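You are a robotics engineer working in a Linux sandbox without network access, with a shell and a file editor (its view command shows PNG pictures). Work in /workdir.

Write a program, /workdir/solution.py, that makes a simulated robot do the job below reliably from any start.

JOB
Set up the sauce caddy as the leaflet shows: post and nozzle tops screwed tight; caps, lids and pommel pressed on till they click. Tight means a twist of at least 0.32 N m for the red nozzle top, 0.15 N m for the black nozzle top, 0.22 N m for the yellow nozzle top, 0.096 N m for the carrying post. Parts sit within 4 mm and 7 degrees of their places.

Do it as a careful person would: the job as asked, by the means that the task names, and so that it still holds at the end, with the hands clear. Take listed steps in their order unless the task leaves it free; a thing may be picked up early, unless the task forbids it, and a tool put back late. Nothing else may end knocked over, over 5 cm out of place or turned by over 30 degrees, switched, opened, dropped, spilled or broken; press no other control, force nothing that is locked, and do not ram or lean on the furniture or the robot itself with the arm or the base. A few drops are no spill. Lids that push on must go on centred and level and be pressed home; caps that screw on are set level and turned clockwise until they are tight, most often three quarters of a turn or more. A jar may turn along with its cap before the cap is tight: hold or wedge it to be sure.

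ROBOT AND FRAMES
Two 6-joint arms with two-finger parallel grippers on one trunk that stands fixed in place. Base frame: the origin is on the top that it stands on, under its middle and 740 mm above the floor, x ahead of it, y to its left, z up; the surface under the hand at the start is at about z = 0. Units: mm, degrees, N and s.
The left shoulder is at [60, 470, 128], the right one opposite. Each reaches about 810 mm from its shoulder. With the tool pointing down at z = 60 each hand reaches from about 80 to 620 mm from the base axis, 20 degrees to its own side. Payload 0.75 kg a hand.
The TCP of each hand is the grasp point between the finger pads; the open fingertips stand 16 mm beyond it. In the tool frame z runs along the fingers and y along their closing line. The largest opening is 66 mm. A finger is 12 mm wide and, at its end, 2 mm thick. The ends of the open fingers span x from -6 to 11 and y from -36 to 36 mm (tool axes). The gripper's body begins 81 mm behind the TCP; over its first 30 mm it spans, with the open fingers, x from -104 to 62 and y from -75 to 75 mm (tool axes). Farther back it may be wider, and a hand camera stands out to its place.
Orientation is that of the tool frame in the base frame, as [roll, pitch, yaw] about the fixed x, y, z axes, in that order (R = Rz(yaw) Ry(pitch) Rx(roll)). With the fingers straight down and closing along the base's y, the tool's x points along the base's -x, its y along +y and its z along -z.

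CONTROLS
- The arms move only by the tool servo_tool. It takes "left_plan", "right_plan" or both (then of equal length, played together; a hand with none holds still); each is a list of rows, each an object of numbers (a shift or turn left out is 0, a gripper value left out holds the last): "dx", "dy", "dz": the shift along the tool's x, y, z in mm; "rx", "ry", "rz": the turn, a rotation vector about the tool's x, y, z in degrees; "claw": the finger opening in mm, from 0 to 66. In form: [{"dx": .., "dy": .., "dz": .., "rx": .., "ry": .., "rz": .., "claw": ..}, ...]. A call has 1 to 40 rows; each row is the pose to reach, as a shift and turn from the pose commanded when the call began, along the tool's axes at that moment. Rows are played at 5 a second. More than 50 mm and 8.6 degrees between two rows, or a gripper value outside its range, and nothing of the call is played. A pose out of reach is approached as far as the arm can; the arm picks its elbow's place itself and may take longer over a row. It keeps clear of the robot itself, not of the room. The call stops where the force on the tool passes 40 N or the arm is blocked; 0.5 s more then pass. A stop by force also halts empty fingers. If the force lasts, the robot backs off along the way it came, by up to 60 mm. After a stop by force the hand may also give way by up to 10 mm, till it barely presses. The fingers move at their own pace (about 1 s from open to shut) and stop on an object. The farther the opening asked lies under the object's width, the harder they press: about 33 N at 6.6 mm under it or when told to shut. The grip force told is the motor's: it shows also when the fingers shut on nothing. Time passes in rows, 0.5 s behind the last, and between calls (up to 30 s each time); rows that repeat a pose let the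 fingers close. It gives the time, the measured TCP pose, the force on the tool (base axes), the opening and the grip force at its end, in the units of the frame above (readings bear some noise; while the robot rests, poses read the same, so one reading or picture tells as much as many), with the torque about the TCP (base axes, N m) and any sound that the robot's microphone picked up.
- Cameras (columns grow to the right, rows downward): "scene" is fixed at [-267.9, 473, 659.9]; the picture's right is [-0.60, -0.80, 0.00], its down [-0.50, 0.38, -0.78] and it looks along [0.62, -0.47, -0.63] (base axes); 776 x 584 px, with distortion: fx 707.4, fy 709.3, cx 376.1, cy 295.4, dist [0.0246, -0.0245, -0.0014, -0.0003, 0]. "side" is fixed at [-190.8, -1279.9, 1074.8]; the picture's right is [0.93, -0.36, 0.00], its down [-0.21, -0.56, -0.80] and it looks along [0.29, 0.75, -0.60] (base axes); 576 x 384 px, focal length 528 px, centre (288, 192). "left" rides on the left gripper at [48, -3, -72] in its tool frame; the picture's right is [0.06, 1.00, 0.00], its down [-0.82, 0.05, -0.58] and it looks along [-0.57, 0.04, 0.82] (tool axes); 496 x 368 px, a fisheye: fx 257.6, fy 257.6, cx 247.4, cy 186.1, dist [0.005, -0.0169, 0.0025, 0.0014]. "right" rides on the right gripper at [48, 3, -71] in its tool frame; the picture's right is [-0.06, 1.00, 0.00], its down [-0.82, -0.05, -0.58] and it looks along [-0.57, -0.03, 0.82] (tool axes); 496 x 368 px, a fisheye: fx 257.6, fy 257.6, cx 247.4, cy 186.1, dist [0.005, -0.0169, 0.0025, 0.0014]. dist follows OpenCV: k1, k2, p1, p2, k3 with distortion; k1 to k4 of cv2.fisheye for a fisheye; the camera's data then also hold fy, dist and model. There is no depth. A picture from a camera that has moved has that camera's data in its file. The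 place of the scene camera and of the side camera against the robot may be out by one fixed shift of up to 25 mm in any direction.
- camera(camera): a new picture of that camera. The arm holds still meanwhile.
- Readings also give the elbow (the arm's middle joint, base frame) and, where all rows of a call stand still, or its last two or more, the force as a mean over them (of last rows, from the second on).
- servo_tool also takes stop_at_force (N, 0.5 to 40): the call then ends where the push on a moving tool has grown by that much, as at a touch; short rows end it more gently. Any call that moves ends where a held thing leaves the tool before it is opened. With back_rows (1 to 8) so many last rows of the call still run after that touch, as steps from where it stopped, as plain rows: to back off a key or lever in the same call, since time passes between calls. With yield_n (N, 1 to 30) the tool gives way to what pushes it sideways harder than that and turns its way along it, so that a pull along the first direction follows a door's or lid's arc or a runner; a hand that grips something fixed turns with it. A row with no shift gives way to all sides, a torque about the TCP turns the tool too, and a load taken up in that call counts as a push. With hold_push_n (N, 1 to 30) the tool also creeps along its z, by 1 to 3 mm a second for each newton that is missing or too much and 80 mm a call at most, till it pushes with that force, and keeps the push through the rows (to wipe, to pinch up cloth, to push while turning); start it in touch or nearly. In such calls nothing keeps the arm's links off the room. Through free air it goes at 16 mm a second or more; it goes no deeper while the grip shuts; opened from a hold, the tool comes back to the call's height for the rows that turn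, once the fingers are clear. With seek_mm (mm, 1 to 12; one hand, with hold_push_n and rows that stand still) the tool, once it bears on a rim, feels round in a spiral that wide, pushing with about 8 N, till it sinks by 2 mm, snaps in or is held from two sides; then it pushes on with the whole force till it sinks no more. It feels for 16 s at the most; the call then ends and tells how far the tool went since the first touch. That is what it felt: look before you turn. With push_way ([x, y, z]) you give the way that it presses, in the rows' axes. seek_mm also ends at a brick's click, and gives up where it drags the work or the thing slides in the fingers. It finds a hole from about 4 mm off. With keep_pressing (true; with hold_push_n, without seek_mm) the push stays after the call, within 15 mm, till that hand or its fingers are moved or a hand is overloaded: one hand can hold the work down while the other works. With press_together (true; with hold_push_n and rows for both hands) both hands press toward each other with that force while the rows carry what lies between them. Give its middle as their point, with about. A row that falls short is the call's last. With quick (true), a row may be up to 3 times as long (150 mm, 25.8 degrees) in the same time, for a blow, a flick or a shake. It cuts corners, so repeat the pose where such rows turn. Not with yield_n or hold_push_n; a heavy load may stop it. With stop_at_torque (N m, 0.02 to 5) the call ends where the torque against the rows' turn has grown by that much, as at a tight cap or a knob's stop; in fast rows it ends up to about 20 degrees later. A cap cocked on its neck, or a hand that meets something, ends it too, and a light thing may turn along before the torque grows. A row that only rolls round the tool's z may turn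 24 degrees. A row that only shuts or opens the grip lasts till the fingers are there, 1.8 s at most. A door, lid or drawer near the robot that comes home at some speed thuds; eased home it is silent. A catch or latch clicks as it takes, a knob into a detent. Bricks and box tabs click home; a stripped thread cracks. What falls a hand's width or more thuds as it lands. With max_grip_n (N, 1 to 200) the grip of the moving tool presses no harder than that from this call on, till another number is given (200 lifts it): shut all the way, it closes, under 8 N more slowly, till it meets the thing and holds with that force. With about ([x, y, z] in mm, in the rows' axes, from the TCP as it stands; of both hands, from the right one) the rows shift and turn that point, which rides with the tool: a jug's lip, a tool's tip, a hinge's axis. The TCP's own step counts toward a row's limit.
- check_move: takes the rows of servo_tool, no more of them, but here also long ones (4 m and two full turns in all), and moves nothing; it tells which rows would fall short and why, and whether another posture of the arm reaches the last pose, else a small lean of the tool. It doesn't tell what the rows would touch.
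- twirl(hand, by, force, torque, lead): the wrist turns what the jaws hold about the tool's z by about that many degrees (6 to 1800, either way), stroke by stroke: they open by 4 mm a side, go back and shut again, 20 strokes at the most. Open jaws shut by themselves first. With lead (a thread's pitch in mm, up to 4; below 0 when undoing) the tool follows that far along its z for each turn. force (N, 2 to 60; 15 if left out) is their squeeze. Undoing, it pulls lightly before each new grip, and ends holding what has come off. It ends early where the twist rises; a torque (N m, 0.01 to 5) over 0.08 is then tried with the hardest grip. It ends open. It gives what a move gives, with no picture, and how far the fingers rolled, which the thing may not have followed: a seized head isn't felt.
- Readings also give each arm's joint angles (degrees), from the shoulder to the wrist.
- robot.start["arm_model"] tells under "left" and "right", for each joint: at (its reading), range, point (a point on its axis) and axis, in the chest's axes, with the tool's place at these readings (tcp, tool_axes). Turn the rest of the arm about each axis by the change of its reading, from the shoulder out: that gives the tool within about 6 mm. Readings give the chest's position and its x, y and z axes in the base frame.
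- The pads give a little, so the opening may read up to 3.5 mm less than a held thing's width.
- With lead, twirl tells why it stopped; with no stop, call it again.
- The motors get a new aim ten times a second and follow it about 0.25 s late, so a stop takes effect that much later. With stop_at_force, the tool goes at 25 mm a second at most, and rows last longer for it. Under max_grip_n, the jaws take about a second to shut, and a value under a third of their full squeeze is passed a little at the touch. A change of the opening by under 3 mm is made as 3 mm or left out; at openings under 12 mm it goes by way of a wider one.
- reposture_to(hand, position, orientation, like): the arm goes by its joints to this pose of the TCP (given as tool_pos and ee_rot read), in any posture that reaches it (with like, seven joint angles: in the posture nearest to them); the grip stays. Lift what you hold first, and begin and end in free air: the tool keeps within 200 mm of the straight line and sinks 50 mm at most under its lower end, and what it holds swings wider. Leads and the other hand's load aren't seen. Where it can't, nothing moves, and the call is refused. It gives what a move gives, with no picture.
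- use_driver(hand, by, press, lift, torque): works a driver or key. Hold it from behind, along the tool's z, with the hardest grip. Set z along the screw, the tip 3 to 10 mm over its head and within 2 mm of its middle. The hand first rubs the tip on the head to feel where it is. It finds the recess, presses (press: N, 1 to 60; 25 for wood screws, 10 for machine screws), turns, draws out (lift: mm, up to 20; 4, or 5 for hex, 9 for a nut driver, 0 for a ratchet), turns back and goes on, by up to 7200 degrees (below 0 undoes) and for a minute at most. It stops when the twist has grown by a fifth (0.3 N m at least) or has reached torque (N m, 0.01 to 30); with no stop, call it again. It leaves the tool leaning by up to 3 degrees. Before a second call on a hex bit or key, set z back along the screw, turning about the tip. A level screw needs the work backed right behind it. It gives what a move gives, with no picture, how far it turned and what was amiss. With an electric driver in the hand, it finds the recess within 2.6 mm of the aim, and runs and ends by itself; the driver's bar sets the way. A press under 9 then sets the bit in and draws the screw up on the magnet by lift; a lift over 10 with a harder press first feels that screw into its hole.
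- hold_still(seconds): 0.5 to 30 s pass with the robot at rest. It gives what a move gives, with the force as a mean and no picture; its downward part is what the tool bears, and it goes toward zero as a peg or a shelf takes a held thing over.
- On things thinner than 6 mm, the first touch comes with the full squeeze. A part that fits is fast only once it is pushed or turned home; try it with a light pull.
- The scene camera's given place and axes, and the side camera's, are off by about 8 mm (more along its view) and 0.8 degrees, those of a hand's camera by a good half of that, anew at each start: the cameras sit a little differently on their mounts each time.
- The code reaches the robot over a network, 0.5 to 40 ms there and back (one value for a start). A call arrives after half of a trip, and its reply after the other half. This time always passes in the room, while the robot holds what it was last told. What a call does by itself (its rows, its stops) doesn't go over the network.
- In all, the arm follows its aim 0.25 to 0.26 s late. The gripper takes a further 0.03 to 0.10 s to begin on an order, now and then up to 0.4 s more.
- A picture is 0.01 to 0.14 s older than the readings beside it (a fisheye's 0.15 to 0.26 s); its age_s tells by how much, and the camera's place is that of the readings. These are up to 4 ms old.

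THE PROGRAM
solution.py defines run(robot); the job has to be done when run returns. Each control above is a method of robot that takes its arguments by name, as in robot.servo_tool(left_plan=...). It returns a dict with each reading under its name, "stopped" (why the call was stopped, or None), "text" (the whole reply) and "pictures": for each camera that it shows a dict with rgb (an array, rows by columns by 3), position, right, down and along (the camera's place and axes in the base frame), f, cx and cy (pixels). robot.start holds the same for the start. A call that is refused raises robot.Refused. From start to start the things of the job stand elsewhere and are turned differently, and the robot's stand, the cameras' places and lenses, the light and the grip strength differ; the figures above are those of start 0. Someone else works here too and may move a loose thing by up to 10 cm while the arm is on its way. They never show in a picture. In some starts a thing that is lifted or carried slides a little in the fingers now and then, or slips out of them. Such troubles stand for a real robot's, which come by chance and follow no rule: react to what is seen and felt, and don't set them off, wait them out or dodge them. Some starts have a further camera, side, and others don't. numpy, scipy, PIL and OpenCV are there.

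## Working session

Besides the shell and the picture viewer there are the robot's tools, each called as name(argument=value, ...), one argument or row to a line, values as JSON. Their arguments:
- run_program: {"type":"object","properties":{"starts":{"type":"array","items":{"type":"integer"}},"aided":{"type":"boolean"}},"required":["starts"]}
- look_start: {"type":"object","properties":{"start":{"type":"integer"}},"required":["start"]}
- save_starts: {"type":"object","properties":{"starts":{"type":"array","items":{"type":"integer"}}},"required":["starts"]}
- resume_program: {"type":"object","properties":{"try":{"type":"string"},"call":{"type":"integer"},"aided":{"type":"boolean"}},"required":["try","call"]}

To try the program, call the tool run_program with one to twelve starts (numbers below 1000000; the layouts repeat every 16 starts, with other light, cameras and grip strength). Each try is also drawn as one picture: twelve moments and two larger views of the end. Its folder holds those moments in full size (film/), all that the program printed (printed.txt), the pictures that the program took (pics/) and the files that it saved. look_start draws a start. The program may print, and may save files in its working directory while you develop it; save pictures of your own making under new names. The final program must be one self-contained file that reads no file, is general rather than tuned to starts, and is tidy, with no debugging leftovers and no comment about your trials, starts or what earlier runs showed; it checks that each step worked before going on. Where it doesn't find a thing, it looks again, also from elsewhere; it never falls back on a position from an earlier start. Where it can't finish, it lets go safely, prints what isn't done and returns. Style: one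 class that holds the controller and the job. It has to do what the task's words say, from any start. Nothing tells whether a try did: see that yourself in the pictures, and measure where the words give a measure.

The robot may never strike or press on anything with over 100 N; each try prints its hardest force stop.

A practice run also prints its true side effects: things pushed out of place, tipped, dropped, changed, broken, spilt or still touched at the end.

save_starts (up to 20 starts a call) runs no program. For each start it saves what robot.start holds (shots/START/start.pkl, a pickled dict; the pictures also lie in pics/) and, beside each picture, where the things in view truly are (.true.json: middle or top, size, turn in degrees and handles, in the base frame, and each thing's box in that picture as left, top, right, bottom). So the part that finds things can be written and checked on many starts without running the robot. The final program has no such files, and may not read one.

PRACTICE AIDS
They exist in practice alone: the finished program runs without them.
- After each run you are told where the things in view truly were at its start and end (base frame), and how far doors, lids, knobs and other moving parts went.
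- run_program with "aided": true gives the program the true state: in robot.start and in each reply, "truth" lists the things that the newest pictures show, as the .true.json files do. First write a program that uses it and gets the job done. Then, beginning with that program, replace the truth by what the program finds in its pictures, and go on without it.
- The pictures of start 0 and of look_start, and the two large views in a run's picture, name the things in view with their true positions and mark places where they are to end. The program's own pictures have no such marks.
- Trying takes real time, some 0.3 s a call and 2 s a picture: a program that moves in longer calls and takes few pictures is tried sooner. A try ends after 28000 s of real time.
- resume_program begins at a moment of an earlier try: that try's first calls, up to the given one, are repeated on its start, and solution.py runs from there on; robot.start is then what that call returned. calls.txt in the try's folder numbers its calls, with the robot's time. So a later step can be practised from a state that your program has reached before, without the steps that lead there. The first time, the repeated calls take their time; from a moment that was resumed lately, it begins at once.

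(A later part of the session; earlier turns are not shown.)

```bash
cd /workdir; cat dev/t51.py; cat dev/t24.py; cat dev/t32.py; cat src/b_vision.py
```

```text
from ck import *
run=sys.argv[1];name=sys.argv[2];ns=[int(a) for a in sys.argv[3:]];c=load(run,'end');ims=[]
for v in views(run,c):
    if v.n in ns:
        restore(c,v);p=c.parts[name];us=c.usable(v,p);ax=p.frame[:3,2]
        axes=[ax] if abs(ax[2])>.7 else about(EZ,np.arange(-30,31,15))@ax
        s,f=c.search_near(p,[v],[us],p.frame,axes,6)
        print(v.n,'%.2f'%s,'agreement %.2f'%agreement(p,f,[v],[us]),f[:3,3],p.frame[:3,3])
        m=colour_mask(v,p.colour)*100+us*60;w=SimpleNamespace(**{**vars(v),'rgb':np.dstack([m]*3).astype(np.uint8)})
        ims+=[zoom(v,middle(p),32,7,bodies(p,f)),zoom(w,middle(p),32,7,bodies(p,f))]
show(ims,4)
from ck import *
ims=[]
for a in sys.argv[1:]:
    run,n=a.split(':');D=pickle.load(open(f'/workdir/runs/{run}/log.pkl','rb'));e=[e for e in D['log'] if e['n']==int(n)][0]
    im=cv2.resize(e['r']['pictures'][e['k']['camera']]['rgb'],None,fx=1.6,fy=1.6,interpolation=cv2.INTER_CUBIC);cv2.putText(im,a,(5,20),0,.7,(255,255,255),2);ims.append(im)
show(ims,2)
"calls with true tool pose (model of nearest picture)"
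from ck import *
run=sys.argv[1];a,b=int(sys.argv[2]),int(sys.argv[3])
D=pickle.load(open(f'/workdir/runs/{run}/log.pkl','rb'));st=None
S=np.array([*STUD[int(run.split('start')[1])%16][:2],0]);words=sys.argv[4].split(',') if len(sys.argv)>4 else []
for e in D['log']:
    if e['name']=='camera':
        st=e['state']
        if a<=e['n']<=b: print(e['n'],'cam',[(t['name'][:12],(np.array(t['centre'])-S).round(1).tolist(),t['yaw'],t['tilt']) for t in e['r'].get('truth',[]) if any(w in t['name'] for w in words)],st['by'][-3:-1])
    elif a<=e['n']<=b:
        r=e['r'];k=e['k'];h='left' if 'left_plan' in k or k.get('hand')=='left' else 'right';p=k.get(h+'_plan',[{}])
        T=pose(r[h+'_tool_pos'],Rotation.from_euler('xyz',r[h+'_ee_rot'],degrees=True).as_matrix());q=backward(h,T);m=st['arms'][h][0]
        M=modelled(h,q,m) if len(m)>17 else pose(-m[14:])@forward(h,q+joint_errors(m,q))
        print(e['n'],e['name'][:5],h[0],len(p),'claw',p[0].get('claw'),'pad',carry(M,PAD[None])[0],'z',(M[:3,2]*57.3).round(),'gap',r[h+'_finger_gap'],'F',r[h+'_force'],'STOP' if r['stopped'] else '',r.get('heard') or '')
from a_geo import *
# ---------------------------------------------------------------- shapes

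CIRCLE = about(EZ, np.arange(0, 360, 9.0))[..., 0]


def lathe(*profile):
    """Corners of a convex body of revolution, from (radius, height) pairs."""
    return np.vstack([radius * CIRCLE + height * EZ for radius, height in profile])


def block(low, high):
    return np.array(np.meshgrid(*zip(low, high)), float).reshape(3, -1).T


BALL = lathe((0.5, -0.9), (1, -0.35), (1, 0.35), (0.5, 0.9))[::3]
TRAY = block((-99.8, -385.0, 2.6), (189.9, 394.7, 11.6))
PLATE = block((-84.7, -146.6, 14), (84.7, 156.7, 14))
TRAY_FLOOR, PLATE_TOP = 9.0, 15.0

# Each kind of part: its convex pieces as (radius, height) profiles.
PROFILES = {
    'post': [[(9, 0), (9, 158)], [(4.7, 158), (4.7, 170), (3.7, 171)]],
    'bottle': [[(22, 0), (23.8, 1.5), (23.8, 90), (16.3, 98.6)], [(15.8, 98), (15.8, 114)]],
    'nozzle': [[(19.6, 0), (19.9, 14.7), (18.2, 16)], [(7.9, 15.3), (3.8, 27.8)],
               [(3.8, 27.8), (3.8, 40.6), (2.4, 44)]],
    'cap': [[(6, 0), (7, 1), (7, 16.8), (5.9, 17.7)]],
    'pot': [[(24.6, 0), (24.9, 44)]],
    'lid': [[(28.2, 0), (28.5, 10.6), (26.7, 12)]],
    'spoon': [[(3.7, 0), (3.7, 70)], [(2, 67.5), (7.4, 71.5), (11, 80), (11, 88), (7.4, 96.5), (2, 101)]],
    'pommel': [[(12.8, 0), (12.8, 14)], [(13, 14), (18.7, 18.3), (18.9, 27.7), (13.3, 32.8)]]}
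BODIES = {kind: [lathe(*piece) for piece in pieces] for kind, pieces in PROFILES.items()}
BODIES['spoon'][1][:, 0] = BODIES['spoon'][1][:, 0] / 3 - 1.5
HEIGHT = {kind: pieces[-1][-1][1] for kind, pieces in PROFILES.items()}
RADIUS = {kind: max(r for piece in pieces for r, _ in piece) for kind, pieces in PROFILES.items()}

# Each colour: the mix of red, green and blue that shows its edges; hue, saturation, value.
COLOURS = {
    'red': ((1, -1.1, 0), (-20, 15), (0.38, 1), (25, 999)),
    'orange': ((1, -1.1, 0), (13, 32), (0.45, 1), (40, 999)),
    'brown': ((1, -1.25, 0), (18, 36), (0.36, 0.75), (40, 175)),
    'yellow': ((0.39, 0.39, -1), (33, 54), (0.45, 1), (25, 999)),
    'green': ((-0.94, 1, 0), (72, 170), (0.22, 1), (15, 999)),
    'blue': ((-1, 0, 1), (195, 245), (0.12, 1), (20, 190)),
    'black': ((-1 / 6, -1 / 6, -1 / 6), (-60, 300), (0, 0.5), (0, 92)),
    'grey': ((0.2, 0.2, 0.4), (-60, 300), (0, 0.3), (60, 999))}
TRAY_COLOUR = np.array([210.0, 198.0, 160.0])


def skin(kind, step, stride):
    """Points all over a part."""
    return np.vstack([lathe(*np.linspace(a, b, 2 + int(b[1] - a[1]) // step))[::stride]
                      for piece in PROFILES[kind] for a, b in zip(piece, piece[1:])])


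def floor_at(points):
    """Height of the table, tray or plate under points."""
    height, x, y = 0.0, points[..., 0], points[..., 1]
    for (low, *_, high), top in ((TRAY, TRAY_FLOOR), (PLATE, PLATE_TOP)):
        height = np.where((x > low[0]) & (x < high[0]) & (y > low[1]) & (y < high[1]), top, height)
    return height


def middle(part, frame=None):
    return carry(part.frame if frame is None else frame, HEIGHT[part.kind] / 2 * EZ[None])[0]


def bodies(part, frame=None):
    return [carry(part.frame if frame is None else frame, b) for b in BODIES[part.kind]]


def upright(axis):
    """The axes of a part whose z is axis and whose y is level."""
    heading = np.degrees(np.arctan2(axis[1], axis[0]))
    return about(EZ, heading) @ about(EY, np.degrees(np.arccos(np.clip(axis[2], -1, 1))))


def resting(kind, spots, axis):
    """Poses of a part that rests on the floor, its middle over spots and its axis as given."""
    rotation = upright(axis)
    corners = (np.vstack(BODIES[kind]) - HEIGHT[kind] / 2 * EZ) @ rotation.T
    height = floor_at(spots) - corners[:, 2].min()
    return pose(spots * [1, 1, 0] + height[..., None] * EZ - HEIGHT[kind] / 2 * axis, rotation)


# Outline of the +y finger as its camera sees it, with the jaws shut: start, end, samples.
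FINGER_EDGES = [((15.29, 17.61, -20), (8.44, 2.56, 14.2), 16),
                ((3.38, 0.0, 15.74), (0.07, 0.0, 15.64), 6),
                ((-2.54, 0.22, 12.97), (-25.58, 6.67, -50), 24)]
FINGER_BODY = [np.array([(8, 1.5, 17), (5, 0, 16), (-1.6, 0, 16), (-30, 7.5, -62), (-30, 30, -62),
                         (20, 28, -44), (20, 5, -44)], float),
               block((-30, 7.5, -75), (30, 32, -44))]


# ---------------------------------------------------------------- pictures

def project(view, points):
    """Pixels of points in a fisheye view."""
    c = (points - view.camera[:3, 3]) @ view.camera[:3, :3]
    radius = np.hypot(c[..., 0], c[..., 1]) + 1e-9
    angle = np.arctan2(radius, c[..., 2])
    bent = angle * np.polyval(view.lens, np.minimum(angle, 1.4) ** 2)
    return view.centre + view.focus * c[..., :2] * (bent / radius)[..., None]


def sample(image, pixels, smooth=False):
    """Values of an image at pixels; zero outside of it."""
    flat = pixels.reshape(-1, 2).astype(np.float32)
    grid = np.resize(flat, (len(flat) // 1000 + 1, 1000, 2))
    values = cv2.remap(image, grid, None, cv2.INTER_LINEAR if smooth else cv2.INTER_NEAREST)
    return values.ravel()[:len(flat)].reshape(pixels.shape[:-1])


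def outline(view, corners, step=3.0):
    """Points on the outline of a convex body, about step pixels apart, and their tangents."""
    rays = unit(corners - view.camera[:3, 3])
    below = (rays[:, 2] < -0.02).all()
    frame = swing(EZ, unit(np.array([1e-3, 0, -1])) if below else unit(rays.mean(0)))
    local = rays @ frame
    if local[:, 2].min() < 0.015:
        return np.zeros((0, 3)), np.zeros((0, 3))
    flat = (1000 * local[:, :2] / local[:, 2:]).astype(np.float32)
    first = cv2.convexHull(flat, returnPoints=False)[:, 0]
    second = np.roll(first, -1)
    lengths = np.linalg.norm(rays[first] - rays[second], axis=1) * view.focus[0]
    ends = np.cumsum(lengths)
    along = np.arange(step / 2, ends[-1], step)
    side = np.searchsorted(ends, along)
    a, b = corners[first[side]], corners[second[side]]
    share = 1 - (ends[side] - along) / lengths[side]
    near, far = (np.linalg.norm(end - view.camera[:3, 3], axis=1) for end in (a, b))
    share = share * near / (share * near + (1 - share) * far)
    return a + (b - a) * share[:, None], unit(b - a)


def silhouette(view, bodies, grow=0):
    """Mask of the pixels that convex bodies cover."""
    mask = np.zeros(view.rgb.shape[:2], np.uint8)
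    for corners in bodies:
        points = outline(view, corners, 2.0)[0]
        points = points[unit(points - view.camera[:3, 3]) @ view.camera[:3, 2] > -0.3]
        if len(points) > 2:
            cv2.fillPoly(mask, [np.round(16 * project(view, points)).astype(np.int32)], 1, shift=4)
    return cv2.dilate(mask, np.ones((2 * grow + 1,) * 2, np.uint8))


def find_edges(view, points, tangents, image, usable, reach, contrast, either=False):
    """Looks across an outline for the place where the image falls off, or either falls or rises.

    Gives the points whose edge was found, how far outside it lies in pixels, and by how many
    pixels a shift of the point would move it outward.
    """
    if not len(points):
        return np.zeros((0, 3)), np.zeros(0), np.zeros((0, 3))
    pixels = project(view, points)
    slopes = np.stack([project(view, points + 0.05 * e) - pixels for e in np.eye(3)], -1) / 0.05
    normals = unit((slopes @ tangents[..., None])[..., 0])[:, ::-1] * [1, -1]
    steps = np.arange(-reach - 2, reach + 2.01, 0.5)
    across = pixels[:, None] + steps[:, None] * normals[:, None]
    kernel = np.array([[1, 1, 1, 0.6, 0, -0.6, -1, -1, -1]]) / 3.6
    fall = cv2.filter2D(sample(image, across, True), -1, kernel)[:, 4:-4]
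    seen = sample(usable, across) > 0
    fall, steps = (abs(fall) if either else fall) * (seen[:, :-8] & seen[:, 8:]), steps[4:-4]
    peak = np.zeros_like(fall, bool)
    peak[:, 1:-1] = (fall[:, 1:-1] >= fall[:, :-2]) & (fall[:, 1:-1] >= fall[:, 2:])
    best = np.argmax(peak * fall * np.exp(-0.35 * (steps / reach) ** 2), 1).clip(1, len(steps) - 2)
    rows = np.arange(len(best))
    a, b, c = (fall[rows, best + k] for k in (-1, 0, 1))
    offsets = steps[best] + 0.25 * np.clip((a - c) / (a - 2 * b + c - 1e-9), -2, 2)
    found = peak[rows, best] & (b > contrast) & (a > 0) & (c > 0)
    return points[found], offsets[found], (normals[:, None] @ slopes)[found, 0]


def edge_equations(edges, pivot, spread):
    """Robust normal equations for the twist about pivot that lays outlines on their edges."""
    points, offsets, slopes = (np.concatenate(column) for column in zip(*edges))
    jacobian = np.hstack([slopes, np.radians(np.cross(points - pivot, slopes))])
    trust = 1 / (1 + (offsets / spread) ** 2) ** 2
    weighted = jacobian.T * trust / spread ** 2
    return weighted @ jacobian, weighted @ offsets, int((abs(offsets) < 1).sum())


def channel(view, mix):
    return cv2.GaussianBlur(view.rgb.astype(np.float32) @ np.float32(mix), (0, 0), 0.5)


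YELLOWNESS, DARKNESS = np.array([0.5, 0.5, -1]), np.array([-1, -1, -1]) / 6


def finger_outline(gap):
    points, tangents = [], []
    for side in (1, -1):
        for start, end, count in FINGER_EDGES:
            points.append((np.linspace(start, end, count) + gap / 2 * EY) * [1, side, 1])
            tangents.append(np.tile(unit(np.subtract(start, end)) * [side, 1, side], (count, 1)))
    return np.vstack(points), np.vstack(tangents)


def finger_bodies(gap):
    return [(corners + gap / 2 * EY) * [1, side, 1] for corners in FINGER_BODY for side in (1, -1)]


def fit_mount(view, mount):
    """The camera's pose in the tool frame, from the outline of the fingers."""
    view = SimpleNamespace(**{**vars(view), 'camera': mount})
    dark, usable = channel(view, DARKNESS), np.ones(view.rgb.shape[:2], np.uint8)
    points, tangents = finger_outline(view.gap)
    along = unit(project(view, points + tangents) - project(view, points))
    outward = 4 * along[:, ::-1] * [1, -1]
    shifts = np.mgrid[-20:20.1:1.5, -20:20.1:1.5, -15:15.1:3].reshape(3, -1).T @ mount[:3, :3].T
    pixels = project(view, points - shifts[:, None])
    fall = sample(dark, pixels - outward) - sample(dark, pixels + outward)
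    view.camera = pose(shifts[np.clip(fall, -10, 25).sum(1).argmax()]) @ mount
    prior = np.diag(1 / np.array([8, 8, 8, 0.4, 0.4, 0.4]) ** 2)
    for reach in (10, 8, 6, 4, 3, 3):
        edges = [find_edges(view, points, tangents, dark, usable, reach, 10)]
        weight, pull, _ = edge_equations(edges, view.camera[:3, 3], reach / 4)
        pull = -pull + prior @ twist_between(view.camera, mount)
        view.camera = nudged(view.camera, np.linalg.solve(weight + prior, pull))
    return view.camera


def search_tray(view):
    """The level shift of the camera that lays the tray's pattern best on the picture."""
    cell, reach = 5.0, 36
    x, y = np.meshgrid(np.arange(-330, 420, cell), np.arange(-630, 630, cell), indexing='ij')
    pixels = project(view, np.stack([x, y, np.full_like(x, TRAY_FLOOR)], -1))
    tint = channel(view, YELLOWNESS) / (channel(view, -2 * DARKNESS) + 30)
    seen = sample(view.free, pixels) > 0
    tint = sample(tint, pixels)
    tint = np.clip(tint, *np.percentile(tint[seen], [15, 92]))
    tint = (tint - tint[seen].mean()) * seen
    inside = [(x > b[0, 0]) & (x < b[-1, 0]) & (y > b[0, 1]) & (y < b[-1, 1]) for b in (TRAY, PLATE)]
    pattern = np.float32(inside[0] & ~inside[1])[reach:-reach, reach:-reach]
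    match = cv2.matchTemplate(np.float32(tint), pattern, cv2.TM_CCORR)
    return -cell * np.append(np.array(np.unravel_index(match.argmax(), match.shape)) - reach, 0)


def fit_camera(view, usable, plate, spread, reaches):
    """Moves the view's camera, and the caddy's plate, till tray and plate lie on their edges.

    spread tells how far the camera may shift and turn, and the plate slide and turn. Gives the
    plate's pose, the information that the edges hold on the camera, and how many of them agree.
    """
    yellow, starts = channel(view, YELLOWNESS), (view.camera, plate)
    prior, level = np.diag(1 / np.square(spread)), np.eye(6)[:, [0, 1, 5]]
    for reach in reaches:
        eye, sliding = view.camera[:3, 3], level.copy()
        sliding[:3, 2] = np.radians(np.cross(EZ, eye - plate[:3, 3]))
        weight, pull, agree = np.zeros((9, 9)), np.zeros(9), 0
        for body, sign, share in ((TRAY, 1, 0), (carry(plate, PLATE), -1, 1)):
            edges = find_edges(view, *outline(view, body, 4.0), sign * yellow, usable, reach, 7)
            own_weight, own_pull, count = edge_equations([edges], eye, reach / 4)
            effect = np.hstack([-np.eye(6), share * sliding])
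            weight += effect.T @ own_weight @ effect
            pull, agree = pull + effect.T @ own_pull, agree + count
        back = np.append(twist_between(view.camera, starts[0]), twist_between(plate, starts[1]) @ level)
        step = np.linalg.solve(weight + prior, pull + prior @ back)
        view.camera, plate = nudged(view.camera, step[:6]), nudged(plate, level @ step[6:])
    return plate, weight[:6, :6], agree


def colour_mask(view, colour):
    if colour not in view.masks:
        smooth = cv2.GaussianBlur(view.rgb, (0, 0), 0.7) * np.float32(view.gain)
        view.hsv = cv2.cvtColor(smooth, cv2.COLOR_RGB2HSV)
        view.hsv[..., 0] = (view.hsv[..., 0] + 60) % 360 - 60
        low, high = np.array(COLOURS[colour][1:]).T
        view.masks[colour] = np.uint8(((view.hsv >= low) & (view.hsv <= high)).all(-1))
    return view.masks[colour]


def shaded(view, pieces, usable):
    """A copy of the view in which black means dark for the light that falls around these bodies."""
    black, shape = colour_mask(view, 'black'), silhouette(view, pieces)
    light, wide = view.hsv[..., 2], cv2.dilate(shape, np.ones((25, 25), np.uint8))
    inside, around = light[(wide & usable & black) > 0], light[((wide - shape) & usable) > 0]
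    if len(inside) > 20 and len(around) > 20:
        black = black & (light < 0.45 * np.percentile(inside, 20) + 0.55 * np.median(around))
    return SimpleNamespace(**{**vars(view), 'masks': {'black': black}})


def agreement(part, frame, views, usables):
    """How well a part at this pose explains the patch of its colour: 1 at best."""
    hits, counts, size = np.zeros(2), np.zeros(2), 0
    for view, usable in zip(views, usables):
        shape, colour = silhouette(view, bodies(part, frame)), colour_mask(view, part.colour)
        inner = cv2.erode(shape, np.ones((3, 3), np.uint8))
        near, far = (cv2.dilate(shape, np.ones((k, k), np.uint8)) for k in (3, 9))
        for k, zone in enumerate((inner & usable, (far - near) & usable)):
            hits[k] += np.count_nonzero(zone & colour)
            counts[k] += np.count_nonzero(zone)
        size += np.count_nonzero(inner)
    inside, around = hits / (counts + 5)
    return (inside - around) * min(1.0, 4 * counts[0] / (size + 1))


def outer_outline(view, pieces, step):
    """The outline of several convex pieces together."""
    outlines = []
    for k, piece in enumerate(pieces):
        points, tangents = outline(view, piece, step)
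        outer = sample(silhouette(view, pieces[:k] + pieces[k + 1:]), project(view, points)) == 0
        outlines.append((points[outer], tangents[outer]))
    return [np.vstack(column) for column in zip(*outlines)]


def best_trial(part, trials, views, usables, doubts=0.0):
    """Of poses that lie close together, the one whose outline best encloses the part's colour."""
    central = np.linalg.norm(trials - trials.mean(0), axis=(1, 2)).argmin()
    frame, scores = trials[central], np.zeros(len(trials)) - doubts
    for view, usable in zip(views, usables):
        points, tangents = outer_outline(view, bodies(part, frame), 3.0)
        if len(points) > 8:
            chosen = np.linspace(0, len(points) - 1, min(len(points), 70)).astype(int)
            points, rays = points[chosen], points[chosen] - view.camera[:3, 3]
            pixel = np.linalg.norm(rays, axis=1)[:, None] / view.focus[0]
            outward = unit(np.cross(tangents[chosen], rays)) * np.maximum(0.9, 1.2 * pixel)
            vote = np.float32(usable) * (np.float32(colour_mask(view, part.colour)) * 2 - 1)
            for out in (-2.5, -1, 1, 2.5):
                probes = carry(trials @ inverse(frame), points + out * outward)
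                scores -= np.sign(out) * sample(vote, project(view, probes)).mean(1) / 4
    return scores.max(), trials[scores.argmax()]


def fit_part(part, frame, views, usables, spread, axes=np.eye(3), reaches=(6, 4, 3, 3), pivot=None):
    """The pose near frame that lays the part's outline on its edges, and the share that agrees.

    spread tells how far it may shift along and turn about the given axes.
    """
    both = np.kron(np.eye(2), axes)
    prior = both @ np.diag(1 / np.square(spread)) @ both.T
    images = [channel(view, COLOURS[part.colour][0] * view.gain) for view in views]
    offset = pose(EZ * HEIGHT[part.kind] / 2 if pivot is None else pivot)
    start = centre = frame @ offset
    for reach in reaches:
        pieces, edges, seen = bodies(part, centre @ inverse(offset)), [], 0
        for view, image, usable in zip(views, images, usables):
            points, tangents = outer_outline(view, pieces, 2.5)
            edges.append(find_edges(view, points, tangents, image, usable, reach, 7,
                                    part.colour == 'grey'))
            seen += np.count_nonzero(sample(cv2.erode(usable, np.ones((5, 5))), project(view, points)))
        weight, pull, agree = edge_equations(edges, centre[:3, 3], reach / 4)
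        pull = pull + prior @ twist_between(centre, start)
        centre = nudged(centre, np.linalg.solve(weight + prior, pull))
    return centre @ inverse(offset), agree / (seen + 5)


def near_end(frame, view, usable):
    """Of a cap's end that faces the camera: its outward direction, how squarely it is seen, and
    how light its middle is beside its brim."""
    eye, centre = view.camera[:3, 3], carry(frame, HEIGHT['cap'] / 2 * EZ[None])[0]
    outward = frame[:3, 2] * np.sign(frame[:3, 2] @ (eye - centre))
    end = centre + HEIGHT['cap'] / 2 * outward
    light = view.rgb.max(-1) + np.float32(2)
    rings = (level_grid(1, 1)[:, None] + radius * CIRCLE for radius in (1.8, 5.2))
    inner, brim = (sample(light, project(view, end + ring @ frame[:3, :3].T), True) for ring in rings)
    hidden = sample(usable, project(view, end + 5.2 * CIRCLE @ frame[:3, :3].T)).min() == 0
    squareness = 0 if hidden else outward @ unit(eye - end)
    return outward, squareness, min(inner.mean(1) / (np.percentile(brim, 35, axis=1) + 0.1))


def likely_poses(part, views, usables, spots, axes, count=4):
    """The resting poses, over spots, at which most of the part lies on its colour."""
    hull = skin(part.kind, 30, 11)
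    hull = hull[np.hypot(hull[:, 0], hull[:, 1]) > 0.6 * RADIUS[part.kind]]
    hull = (hull - hull.mean(0)) * 0.88 + hull.mean(0)
    votes = [np.float32(usable) * (np.float32(colour_mask(view, part.colour)) * 2 - 1)
             for view, usable in zip(views, usables)]
    scores, frames = [], []
    for axis in axes:
        trials = resting(part.kind, spots, axis)
        cores = carry(trials, hull.mean(0)[None])[:, 0]
        trials = trials[sum(sample(vote, project(view, cores))
                            for view, vote in zip(views, votes)) > 0]
        points = carry(trials, hull)
        scores.append(sum(sample(vote, project(view, points)).mean(-1)
                          for view, vote in zip(views, votes)))
        frames.append(trials)
    scores, frames, best = np.concatenate(scores), np.concatenate(frames), []
    centres = carry(frames, hull.mean(0)[None])[:, 0]
    while len(best) < count and len(scores) and scores.max() > 0:
        top = scores.argmax()
        best.append(frames[top])
        scores[np.linalg.norm(centres - centres[top], axis=1) < 1.5 * RADIUS[part.kind] + 5] = 0
    return best
```

```bash
cd /workdir; cat src/c_sense.py
```

```text
from b_vision import *
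# ---------------------------------------------------------------- the robot and its job

# An arm's model: joint offsets, sag at shoulder and elbow, flaws of the links, origin of the caddy.
MODEL_GUESS = np.r_[np.zeros(6), 0.04, 0.04, np.zeros(42), 280, -30, 0]
MODEL_SPREAD = np.r_[0.8, 0.4, 0.4, 2.5, 2, 2.5, 0.1, 0.15, np.repeat(6 * [0.55, 0.11] + [0.7, 0.2], 3),
                     200, 200, 1.5]
POSE_NOISE = np.diag(np.repeat([0.35, 0.07], 3) ** 2)


def joint_errors(model, q):
    errors = model[..., :6] + np.zeros_like(q)
    fore = np.sin(np.radians(q[..., 1] + q[..., 2]))
    errors[..., 1] += model[..., 6] * (np.sin(np.radians(q[..., 1] + 11)) + fore) / 1.5
    errors[..., 2] += model[..., 7] * fore
    return errors


def modelled(hand, q, model):
    """Where the tool truly is at these joint readings."""
    return pose(-model[..., -3:]) @ flawed(hand, q + joint_errors(model, q), model[..., 8:-3])


SAUCES = {'yellow': -40, 'black': 40, 'red': 120}
RELISHES = {'green': 120, 'orange': 40, 'blue': -40}
SPOONS = {'first': ((150, 15), (-55, -118)), 'second': ((150, 65), (0, -118)),
          'third': ((150, 115), (55, -118))}
POST_STAND = (150, -55)
# The rings, sockets and stud on the plate, and the holders on the tray: x, y, radius, top.
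FIXTURES = np.array([(50, y, 28.7, 43) for y in SAUCES.values()]
                    + [(-50, y, 29.5, 29) for y in RELISHES.values()]
                    + [(*socket, 8.5, 45) for _, socket in SPOONS.values()] + [(0, 0, 3, 27)])
HOLDERS = [(*holder, 9, 31) for holder, _ in SPOONS.values()] + [(*POST_STAND, 3, 22)]
# The feet of the arms and of the camera pole, in the base frame.
FEET = [(60, 470, 112, 75), (60, -470, 112, 75), (0, 0, 52, 100)]
POLE = np.array([(0, 0, 60), (-200, 0, 690.0)])
LEAFLET_EDGE = 235
LYING = about(EZ, np.arange(0, 360, 30.0))[..., 0]


def first(pair):
    return pair[0]


class Sense:
    def __init__(self, robot):
        self.robot, self.now = robot, robot.start
        self.arms = {hand: SimpleNamespace(model=MODEL_GUESS, told_mount=None, mount=None, mount_fits=[],
                                           view=None, sights=[], aim=self.reading(hand), adrift=True,
                                           drift=np.zeros(6), way=np.zeros(6), held=None,
                                           parked=True) for hand in SIDE}
        self.parts = {}
        self.gains = {hand: np.ones(3) for hand in SIDE}
        self.plate, self.clicked = np.eye(4), False
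        self.dice, self.whim = np.random.default_rng(0), 0.0
        self.add_part('post', 'grey', place=(0, 0, 18), holder=POST_STAND)
        for colour, y in SAUCES.items():
            self.add_part(f'{colour} bottle', colour, place=(50, y, PLATE_TOP))
        for kind, carrier in (('nozzle', 'bottle'), ('cap', 'nozzle')):
            for colour in SAUCES:
                self.add_part(f'{colour} {kind}', colour, carrier=f'{colour} {carrier}')
        for colour, y in RELISHES.items():
            self.add_part(f'{colour} pot', colour, place=(-50, y, PLATE_TOP))
        for colour in RELISHES:
            self.add_part(f'{colour} lid', colour, carrier=f'{colour} pot')
        for name, (holder, socket) in SPOONS.items():
            self.add_part(f'{name} spoon', 'grey', place=(*socket, PLATE_TOP), holder=holder)
        self.add_part('pommel', 'brown', carrier='post')

    def add_part(self, name, colour, place=None, carrier=None, holder=None):
        """Notes a part, in the leaflet's order; it belongs on a place of the plate or on a carrier.

        Post and spoons come in holders that are part of the tray.
        """
        stand = holder and pose([*holder, TRAY_FLOOR])
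        self.parts[name] = SimpleNamespace(name=name, kind=name.split()[-1], colour=colour, place=place,
                                           carrier=carrier, stand=stand, frame=stand, in_hand=None,
                                           last_seen=None, seen_close=False, missed_at=[], sure=False,
                                           placed=False, clicked=False, done=False)

    def standing_about(self, *except_for):
        """The parts whose places are known and that no hand holds."""
        return [part for part in self.parts.values() if part.frame is not None
                and part.in_hand is None and not any(part is other for other in except_for)]

    def fixtures(self):
        on_plate = FIXTURES.copy()
        on_plate[:, :2] = carry(self.plate, FIXTURES[:, :3])[:, :2]
        return np.vstack([on_plate, HOLDERS])

    # ------------------------------------------------------------ readings and calibration

    def reading(self, hand):
        rotation = Rotation.from_euler('xyz', self.now[hand + '_ee_rot'], degrees=True)
        return pose(self.now[hand + '_tool_pos'], rotation.as_matrix())

    def joints(self, hand):
        return backward(hand, self.reading(hand))

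    def gap(self, hand):
        return self.now[hand + '_finger_gap']

    def origin(self, hand):
        """Where the caddy's frame lies in the base frame, as this arm reckons."""
        return self.arms[hand].model[-3:]

    def tool(self, hand):
        return modelled(hand, self.joints(hand), self.arms[hand].model)

    def joints_for(self, hand, frames):
        """The joint readings at which the tool truly is at these poses."""
        model, frames = self.arms[hand].model, pose(self.origin(hand)) @ frames
        q = backward(hand, frames)
        q = backward(hand, frames @ inverse(flawed(hand, q, model[8:-3])) @ forward(hand, q))
        return q - joint_errors(model, q)

    def calibrate(self, hand):
        """Fits the arm's model to all camera poses that were measured so far."""
        arm = self.arms[hand]
        q, cameras, weights = (np.array(column) for column in zip(*arm.sights))
        prior = np.diag(1 / MODEL_SPREAD ** 2)
        changes = 0.001 * np.eye(len(prior) + 1, len(prior), -1)[:, None]
        for step in range(4 if len(q) < 8 else 2):
            errors = twist_between(cameras, modelled(hand, q, arm.model + changes) @ arm.mount)
            error, slopes = errors[0], np.moveaxis(errors[1:] - errors[0], 0, -1) / 0.001
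            size = np.einsum('ni,nij,nj->n', error, weights, error)
            trust = 1 / (1 + size / 12) if step or len(q) >= 8 else np.ones(len(q))
            weighted = np.swapaxes(slopes, 1, 2) @ weights * trust[:, None, None]
            pull = (weighted @ error[..., None]).sum(0)[:, 0] + prior @ (arm.model - MODEL_GUESS)
            arm.model = arm.model - np.linalg.solve((weighted @ slopes).sum(0) + prior, pull)

    def snap(self, hand):
        """A picture of a hand's camera, in the tool's frame."""
        arm = self.arms[hand]
        shot = self.robot.camera(camera=hand)['pictures'][hand]
        view = SimpleNamespace(rgb=shot['rgb'], hand=hand, gap=self.gap(hand), masks={},
                               focus=np.array([shot['f'], shot['fy']]),
                               centre=np.array([shot['cx'], shot['cy']]),
                               lens=np.append(np.flip(shot['dist']), 1))
        axes = np.array([shot['right'], shot['down'], shot['along']]).T
        camera = pose(shot['position'], Rotation.from_matrix(axes).as_matrix())
        if arm.told_mount is None:
            arm.told_mount = inverse(self.reading(hand)) @ camera
        if len(arm.mount_fits) < 5:
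            arm.mount_fits.append(twist_between(arm.told_mount, fit_mount(view, arm.told_mount)))
            arm.mount = nudged(arm.told_mount, np.median(arm.mount_fits, axis=0))
        view.q, view.camera = backward(hand, camera @ inverse(arm.told_mount)), arm.mount
        rows, columns = np.indices(view.rgb.shape[:2])
        rim = np.hypot(columns - view.centre[0], rows - view.centre[1]) > 262
        rim[:2] = rim[-2:] = rim[:, :2] = rim[:, -2:] = True
        view.free = np.uint8(~rim & (silhouette(view, finger_bodies(view.gap), 2) == 0))
        arm.view = view
        return view

    def place_view(self, view):
        arm = self.arms[view.hand]
        view.tool = modelled(view.hand, view.q, arm.model)
        view.camera = view.tool @ arm.mount

    def follow_plate(self, view, usable):
        """Notes how far the caddy, with all that stands on it, has slid on the tray."""
        spread = [0.5, 0.5, 0.6, 0.1, 0.1, 0.1, 1, 1, 0.35]
        plate, _, _ = fit_camera(view, usable, self.plate, spread, (10, 7, 5, 4, 3))
        for part in self.standing_about():
            if part.placed:
                part.frame = plate @ inverse(self.plate) @ part.frame
        self.plate = plate

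    def look(self, hand):
        """Takes a picture and improves the calibration with the tray and plate in it."""
        arm, view = self.arms[hand], self.snap(hand)
        self.place_view(view)
        things = [b for part in self.standing_about() for b in bodies(part)] + self.held_bodies(view)
        usable = view.free & (1 - silhouette(view, things, 3))
        if not arm.sights:
            view.camera = pose(search_tray(view)) @ view.camera
            spread, reaches, needed = [30, 30, 8, 3, 3, 3], (25, 25, 20, 20, 15, 15, 10, 10), 140
        elif len(arm.sights) < 4:
            spread, reaches, needed = [5, 5, 3, 1, 1, 1], (16, 16, 12, 10), 60
        else:
            spread, reaches, needed = [2, 2, 2, 0.5, 0.5, 0.5], (), 30
        if self.parts['post'].placed:
            self.follow_plate(view, usable)
        _, weight, view.agree = fit_camera(view, usable, self.plate, spread + [1e-3] * 3,
                                           reaches + (7, 5, 4, 3, 3))
        if view.agree >= needed:
            softened = np.linalg.solve(np.eye(6) + weight @ POSE_NOISE, weight)
            arm.sights.append((view.q, view.camera, softened))
            self.calibrate(hand)
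        self.place_view(view)
        bare = silhouette(view, [TRAY]) & usable & (1 - silhouette(view, [carry(self.plate, PLATE)], 4))
        if np.count_nonzero(bare) > 3000 and view.agree >= needed:
            tray = np.median(view.rgb[bare > 0], axis=0)
            gain = TRAY_COLOUR / tray
            if tray.max() > 245:
                gain = self.gains[hand] / self.gains[hand][2] * gain[2]
            self.gains[hand] = gain
        view.gain = self.gains[hand]
        return view

    # ------------------------------------------------------------ finding things

    def held_bodies(self, view):
        part = self.arms[view.hand].held
        return [] if part is None else bodies(part, view.tool @ part.in_hand)

    def usable(self, view, part):
        """The pixels where no other known thing hides the part or could be taken for it."""
        if part.in_hand is not None:
            alike = [b for other in self.standing_about() if other.colour == part.colour for b in bodies(other)]
            return view.free & (1 - silhouette(view, alike, 1))
        eye, hiding = view.camera[:3, 3], self.held_bodies(view)
        distance = np.inf if part.frame is None else np.linalg.norm(middle(part) - eye)
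        for other in self.standing_about(part):
            alike = other.colour == part.colour or part.colour in ('black', 'brown')
            if alike or np.linalg.norm(middle(other) - eye) < distance and other.kind != 'spoon':
                hiding += bodies(other)
        if part.colour == 'black':
            origin = self.origin(view.hand)
            hiding += [lathe((r, 0), (r, top)) + [x, y, 0] - origin for x, y, r, top in FEET]
            elbow = arm_points(view.hand, view.q)[0]
            for a, b, r in ((*POLE, 24), (shoulder(view.hand), elbow, 50),
                            (shoulder(view.hand) - 90 * EZ, shoulder(view.hand), 62),
                            (shoulder(view.hand) - [190, 0, 90], shoulder(view.hand) - 90 * EZ, 62)):
                joints = np.linspace(a, b, 4) - origin
                hiding += [np.vstack([r * BALL + c, r * BALL + d]) for c, d in zip(joints, joints[1:])]
            hiding += [lathe((6, 20), (6, top)) + [x, y, 0] for x, y, r, top in self.fixtures() if r < 10]
        return view.free & (1 - silhouette(view, hiding, 1))

    def search(self, part, views, spots, toppled=False):
        """The best resting pose for a part in these views, and how well it agrees with them."""
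        usables, found = [self.usable(view, part) for view in views], [(0.0, None)]
        spots = spots[(spots[:, 0] < TRAY[-1, 0]) | (abs(spots[:, 1]) > LEAFLET_EDGE)]
        families = [[EZ, *LYING[:6]]] if part.kind == 'cap' else [[EZ], LYING][:1 + toppled]
        for k, axes in enumerate(families):
            for frame in likely_poses(part, views, usables, spots, axes):
                score, frame = self.search_near(part, views, usables, frame, [frame[:3, 2]], 9.0)
                doubted = any(np.linalg.norm(middle(part, frame) - spot) < 15 for spot in part.missed_at)
                found.append((score - 0.08 * k - 0.2 * doubted, frame))
        return max(found, key=first)

    def search_near(self, part, views, usables, frame, axes, radius):
        """The same within a radius around a pose."""
        if part.colour == 'black':
            views = [shaded(view, bodies(part, frame), usable) for view, usable in zip(views, usables)]
        spots = middle(part, frame) + level_grid(radius, 1.5)
        rough = [best_trial(part, resting(part.kind, spots, axis), views, usables) for axis in axes]
        found = []
        for _, frame in sorted(rough, key=first)[-3:]:
            spread = [20, 20, 0.35, 0.01, 0.01, 30 if abs(frame[2, 2]) < 0.7 else 0.01]
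            frame, share = fit_part(part, frame, views, usables, spread)
            found.append(((agreement(part, frame, views, usables) + share) / 2, frame))
        return max(found, key=first)
```

```bash
cd /workdir/dev; cat ck.py w2.py; python t24.py 039_start20:600 039_start20:609 039_start20:612 039_start20:614; grep -n "black cap" ../runs/039_start24/out.txt | sed -n 18,40p | cut -c1-200; sed -n 252,266p ../runs/039_start24/out.txt | cut -c1-200
```

```text
import sys,pickle,glob,time;sys.path[:0]=['/workdir/src']
from f_steps import *
from u1 import dots,save,sheet,STUD
np.set_printoptions(suppress=True,linewidth=170,precision=1)
def load(run,name,cls=Job):
    c=cls.__new__(cls);n,d=pickle.load(open(glob.glob(f'/workdir/runs/{run}')[0]+f'/ck_{name}.pkl','rb'));vars(c).update(d)
    for a,v in dict(plate=np.eye(4),whim=0.,dice=np.random.default_rng(0)).items(): vars(c).setdefault(a,v)
    for p in c.parts.values():
        if p.colour in('steel','pale'): p.colour='grey'
        vars(p).setdefault('missed_at',[])
    for h,a in c.arms.items():
        if len(a.model)==17:
            a.told_mount=a.mount;a.mount=a.fingers[0];a.mount_fits=[0]*5;a.model=np.r_[a.model[:8],np.zeros(42),a.model[14:]]
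            for k in range(4): c.calibrate(h)
    return c
class Cam:
    def camera(s,camera): return s.r
def views(run,c,which=None):
    "views of a run's log, placed with c's calibration"
    D=pickle.load(open(f'/workdir/runs/{run}/log.pkl','rb'));c.robot=Cam();V=[];now=c.now
    for e in D['log']:
        if e['name']=='camera' and e['k']['camera'] in SIDE:
            c.robot.r=e['r'];c.now=e['last'];v=c.snap(e['k']['camera']);c.place_view(v);v.n=e['n'];v.state=e.get('state');v.now=e['last'];v.truth=e['r'].get('truth');v.gain=c.gains[v.hand];V.append(v)
    c.now=now;return V
def fixt():
    return [lathe((r,top-.01),(r,top))+[x,y,0] for x,y,r,top in FIXTURES]
def draw(v,B,k=1.6,step=5,im=None,col=(255,0,255)):
    return dots(v,np.vstack([outline(v,b,step)[0] for b in B]),k,im,col)
def show(ims,cols=2): save('/workdir/tmp/a.png',sheet(ims,cols))
def zoom(v,X,half=30,k=8,B=(),step=3):
    u=project(v,np.array(X,float)[None])[0];A=np.array([[k,0,-(u[0]-half)*k],[0,k,-(u[1]-half)*k]])
    im=cv2.warpAffine(v.rgb,A,(int(2*half*k),)*2,flags=cv2.INTER_CUBIC)
    for b in B:
        for p in (project(v,outline(v,b,step)[0])-u+half)*k:
            if abs(p).max()<5000: cv2.circle(im,(int(p[0]*16),int(p[1]*16)),16,(255,0,255),-1,cv2.LINE_AA,4)
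    return im

def restore(c,v):
    "puts c into the state at view v"
    for k,(f,i,d) in v.state['parts'].items(): p=c.parts[k];p.frame,p.in_hand,p.done=f,i,d
    for h,(m,n) in v.state['arms'].items(): c.arms[h].held=n and c.parts[n];c.arms[h].model=m.copy() if len(m)>17 else c.arms[h].model
    c.plate=v.state.get('plate',np.eye(4));c.now=v.now;c.place_view(v);v.gain=v.state['gains'][v.hand]
import e_job; e_job.Job=Job
from ck import *
# python w2.py RUN part n...  overlay state AFTER the look (next snapshot)
run=sys.argv[1];ns=[int(a) for a in sys.argv[2:]];c=load(run,'end');ims=[]
V=views(run,c)
for v,w in zip(V,V[1:]+V[-1:]):
    if v.n in ns:
        restore(c,v)
        B=[TRAY,PLATE]+fixt()+[b for p in c.standing_about() for b in bodies(p)]+c.held_bodies(v)
        k=1.3 if len(ns)>4 else 1.9
        im=draw(v,B,k,7);cv2.putText(im,str(v.n),(5,20),0,.7,(255,255,255),2);ims.append(im)
show(ims,3 if len(ns)>4 else 2)
75:  refit black cap -> False 0.89 <[-161.4  202.6    6.8] z[-0.1 57.3 -0. ]> [98]
76:inspect black cap -> None <[-161.4  202.6    6.8] z[-0.1 57.3 -0. ]> [98]
77:righting black cap -> {cost=23.19 hand=right grip=<[-12.3  -0.    9.3] z[56.   0.  11.9]> gap=36.00 goal=<[-161.1   41.5    7. ] z[ 0.  57.3 -0. ]>}  [98]
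78:>take black cap {cost=23.19 hand=right grip=<[-12.3  -0.    9.3] z[56.   0.  11.9]> gap=36.00 goal=<[-161.1   41.5    7. ] z[ 0.  57.3 -0. ]>} [98] t=179.2
79:  refit black cap -> True 0.88 <[-161.5  203.2    7. ] z[ 0.4 57.3 -0. ]> [100]
80:  refit black cap -> True 0.70 <[-162.   200.7    6.6] z[ 0.4 57.3 -0. ]> [102]
81:take black cap -> True  [108]
83:  refit black cap -> True 0.89 <[-162.1   45.8    7.1] z[ 1.1 57.3  0. ]> [114]
85:inspect black cap -> None <[-162.1   45.8    7.1] z[ 1.1 57.3  0. ]> [114]
86:righting black cap -> {cost=21.79 hand=right grip=<[-11.    0.   11.5] z[57.3 -0.  -0. ]> gap=36.00 goal=<[-176.1  -48.5    7. ] z[ 0.  57.3  0. ]>}  [114]
87:>take black cap {cost=21.79 hand=right grip=<[-11.    0.   11.5] z[57.3 -0.  -0. ]> gap=36.00 goal=<[-176.1  -48.5    7. ] z[ 0.  57.3  0. ]>} [114] t=196.3
88:  refit black cap -> True 0.94 <[-161.6   46.4    7. ] z[ 0.7 57.3  0. ]> [116]
89:  refit black cap -> True 0.68 <[-162.2   44.2    6.7] z[ 1.7 57.3  0. ]> [118]
90:take black cap -> True  [122]
92:  refit black cap -> True 0.94 <[-177.2  -47.     7.1] z[ 0.8 57.3  0. ]> [128]
94:inspect black cap -> None <[-177.2  -47.     7.1] z[ 0.8 57.3  0. ]> [128]
95:righting black cap -> {cost=11.56 hand=right grip=<[-8.9  0.  17.7] z[ 45.8  -0.  -34.5]> gap=36.00 goal=<[-175.3  -41.     1. ] z[-5.   8.6 56.4]>}  [128]
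96:>take black cap {cost=11.56 hand=right grip=<[-8.9  0.  17.7] z[ 45.8  -0.  -34.5]> gap=36.00 goal=<[-175.3  -41.     1. ] z[-5.   8.6 56.4]>} [128] t=210.7
97:  refit black cap -> True 0.86 <[-176.7  -46.7    7. ] z[ 1.2 57.3  0. ]> [130]
98:  refit black cap -> True 0.61 <[-177.2  -48.5    6.8] z[ 4.1 57.2 -0. ]> [132]
99:take black cap -> True  [135]
101:  refit black cap -> True 0.92 <[-175.3  -41.4    0.3] z[-0.  -0.  57.3]> [141]
129:inspect black cap -> None <[-175.3  -41.4    0.3] z[-0.  -0.  57.3]> [225]
  inspect black cap -> None <[-175.3  -41.4    0.3] z[-0.  -0.  57.3]> [540]
  >take black cap {cost=2.60 hand=right grip=<[ 0.   0.5 21. ] z[ -0.   -0.  -57.3]> gap=36.00 goal=<[ 47.5  36.2 147. ] z[-0.  -0.  57.3]>} [540] t=808.7
    refit black cap -> True 0.94 <[-174.8  -41.5   -0. ] z[-0.  -0.  57.3]> [542]
    refit black cap -> True 0.82 <[-174.6  -41.3   -0.3] z[-0.  -0.  57.3]> [544]
  take black cap -> True  [547]
  check_hold right -> 0.94 <[ 1.1 -0.  20.4] z[  0.1  -0.  -57.3]> [549]
  sight black nozzle -> 0.74 <[ 48.5  37.2 117. ] z[ 0.   0.  57.3]> [549]
   entered [0. 0. 0.] [ 0.1 -0.5 20.7] [ 0.4 -0.4  5.7]
   press 6 [0.  0.1 1.2] [12.5, 17.2, 5.2] False
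   [556 servo_tool] heard: snap
   press 11 [ 0.1  0.1 -0.6] [7.3, 8.4, 15.9] True
  sight black cap -> 0.33 <[ 48.5  37.1 147. ] z[ 0.   0.  57.3]> [560]
  sight black cap -> 0.31 <[ 48.6  37.5 147. ] z[ 0.   0.  57.3]> [563]
!mount black cap Trouble('the black cap does not sit in its place') [563]
black cap: the black cap does not sit in its place
```

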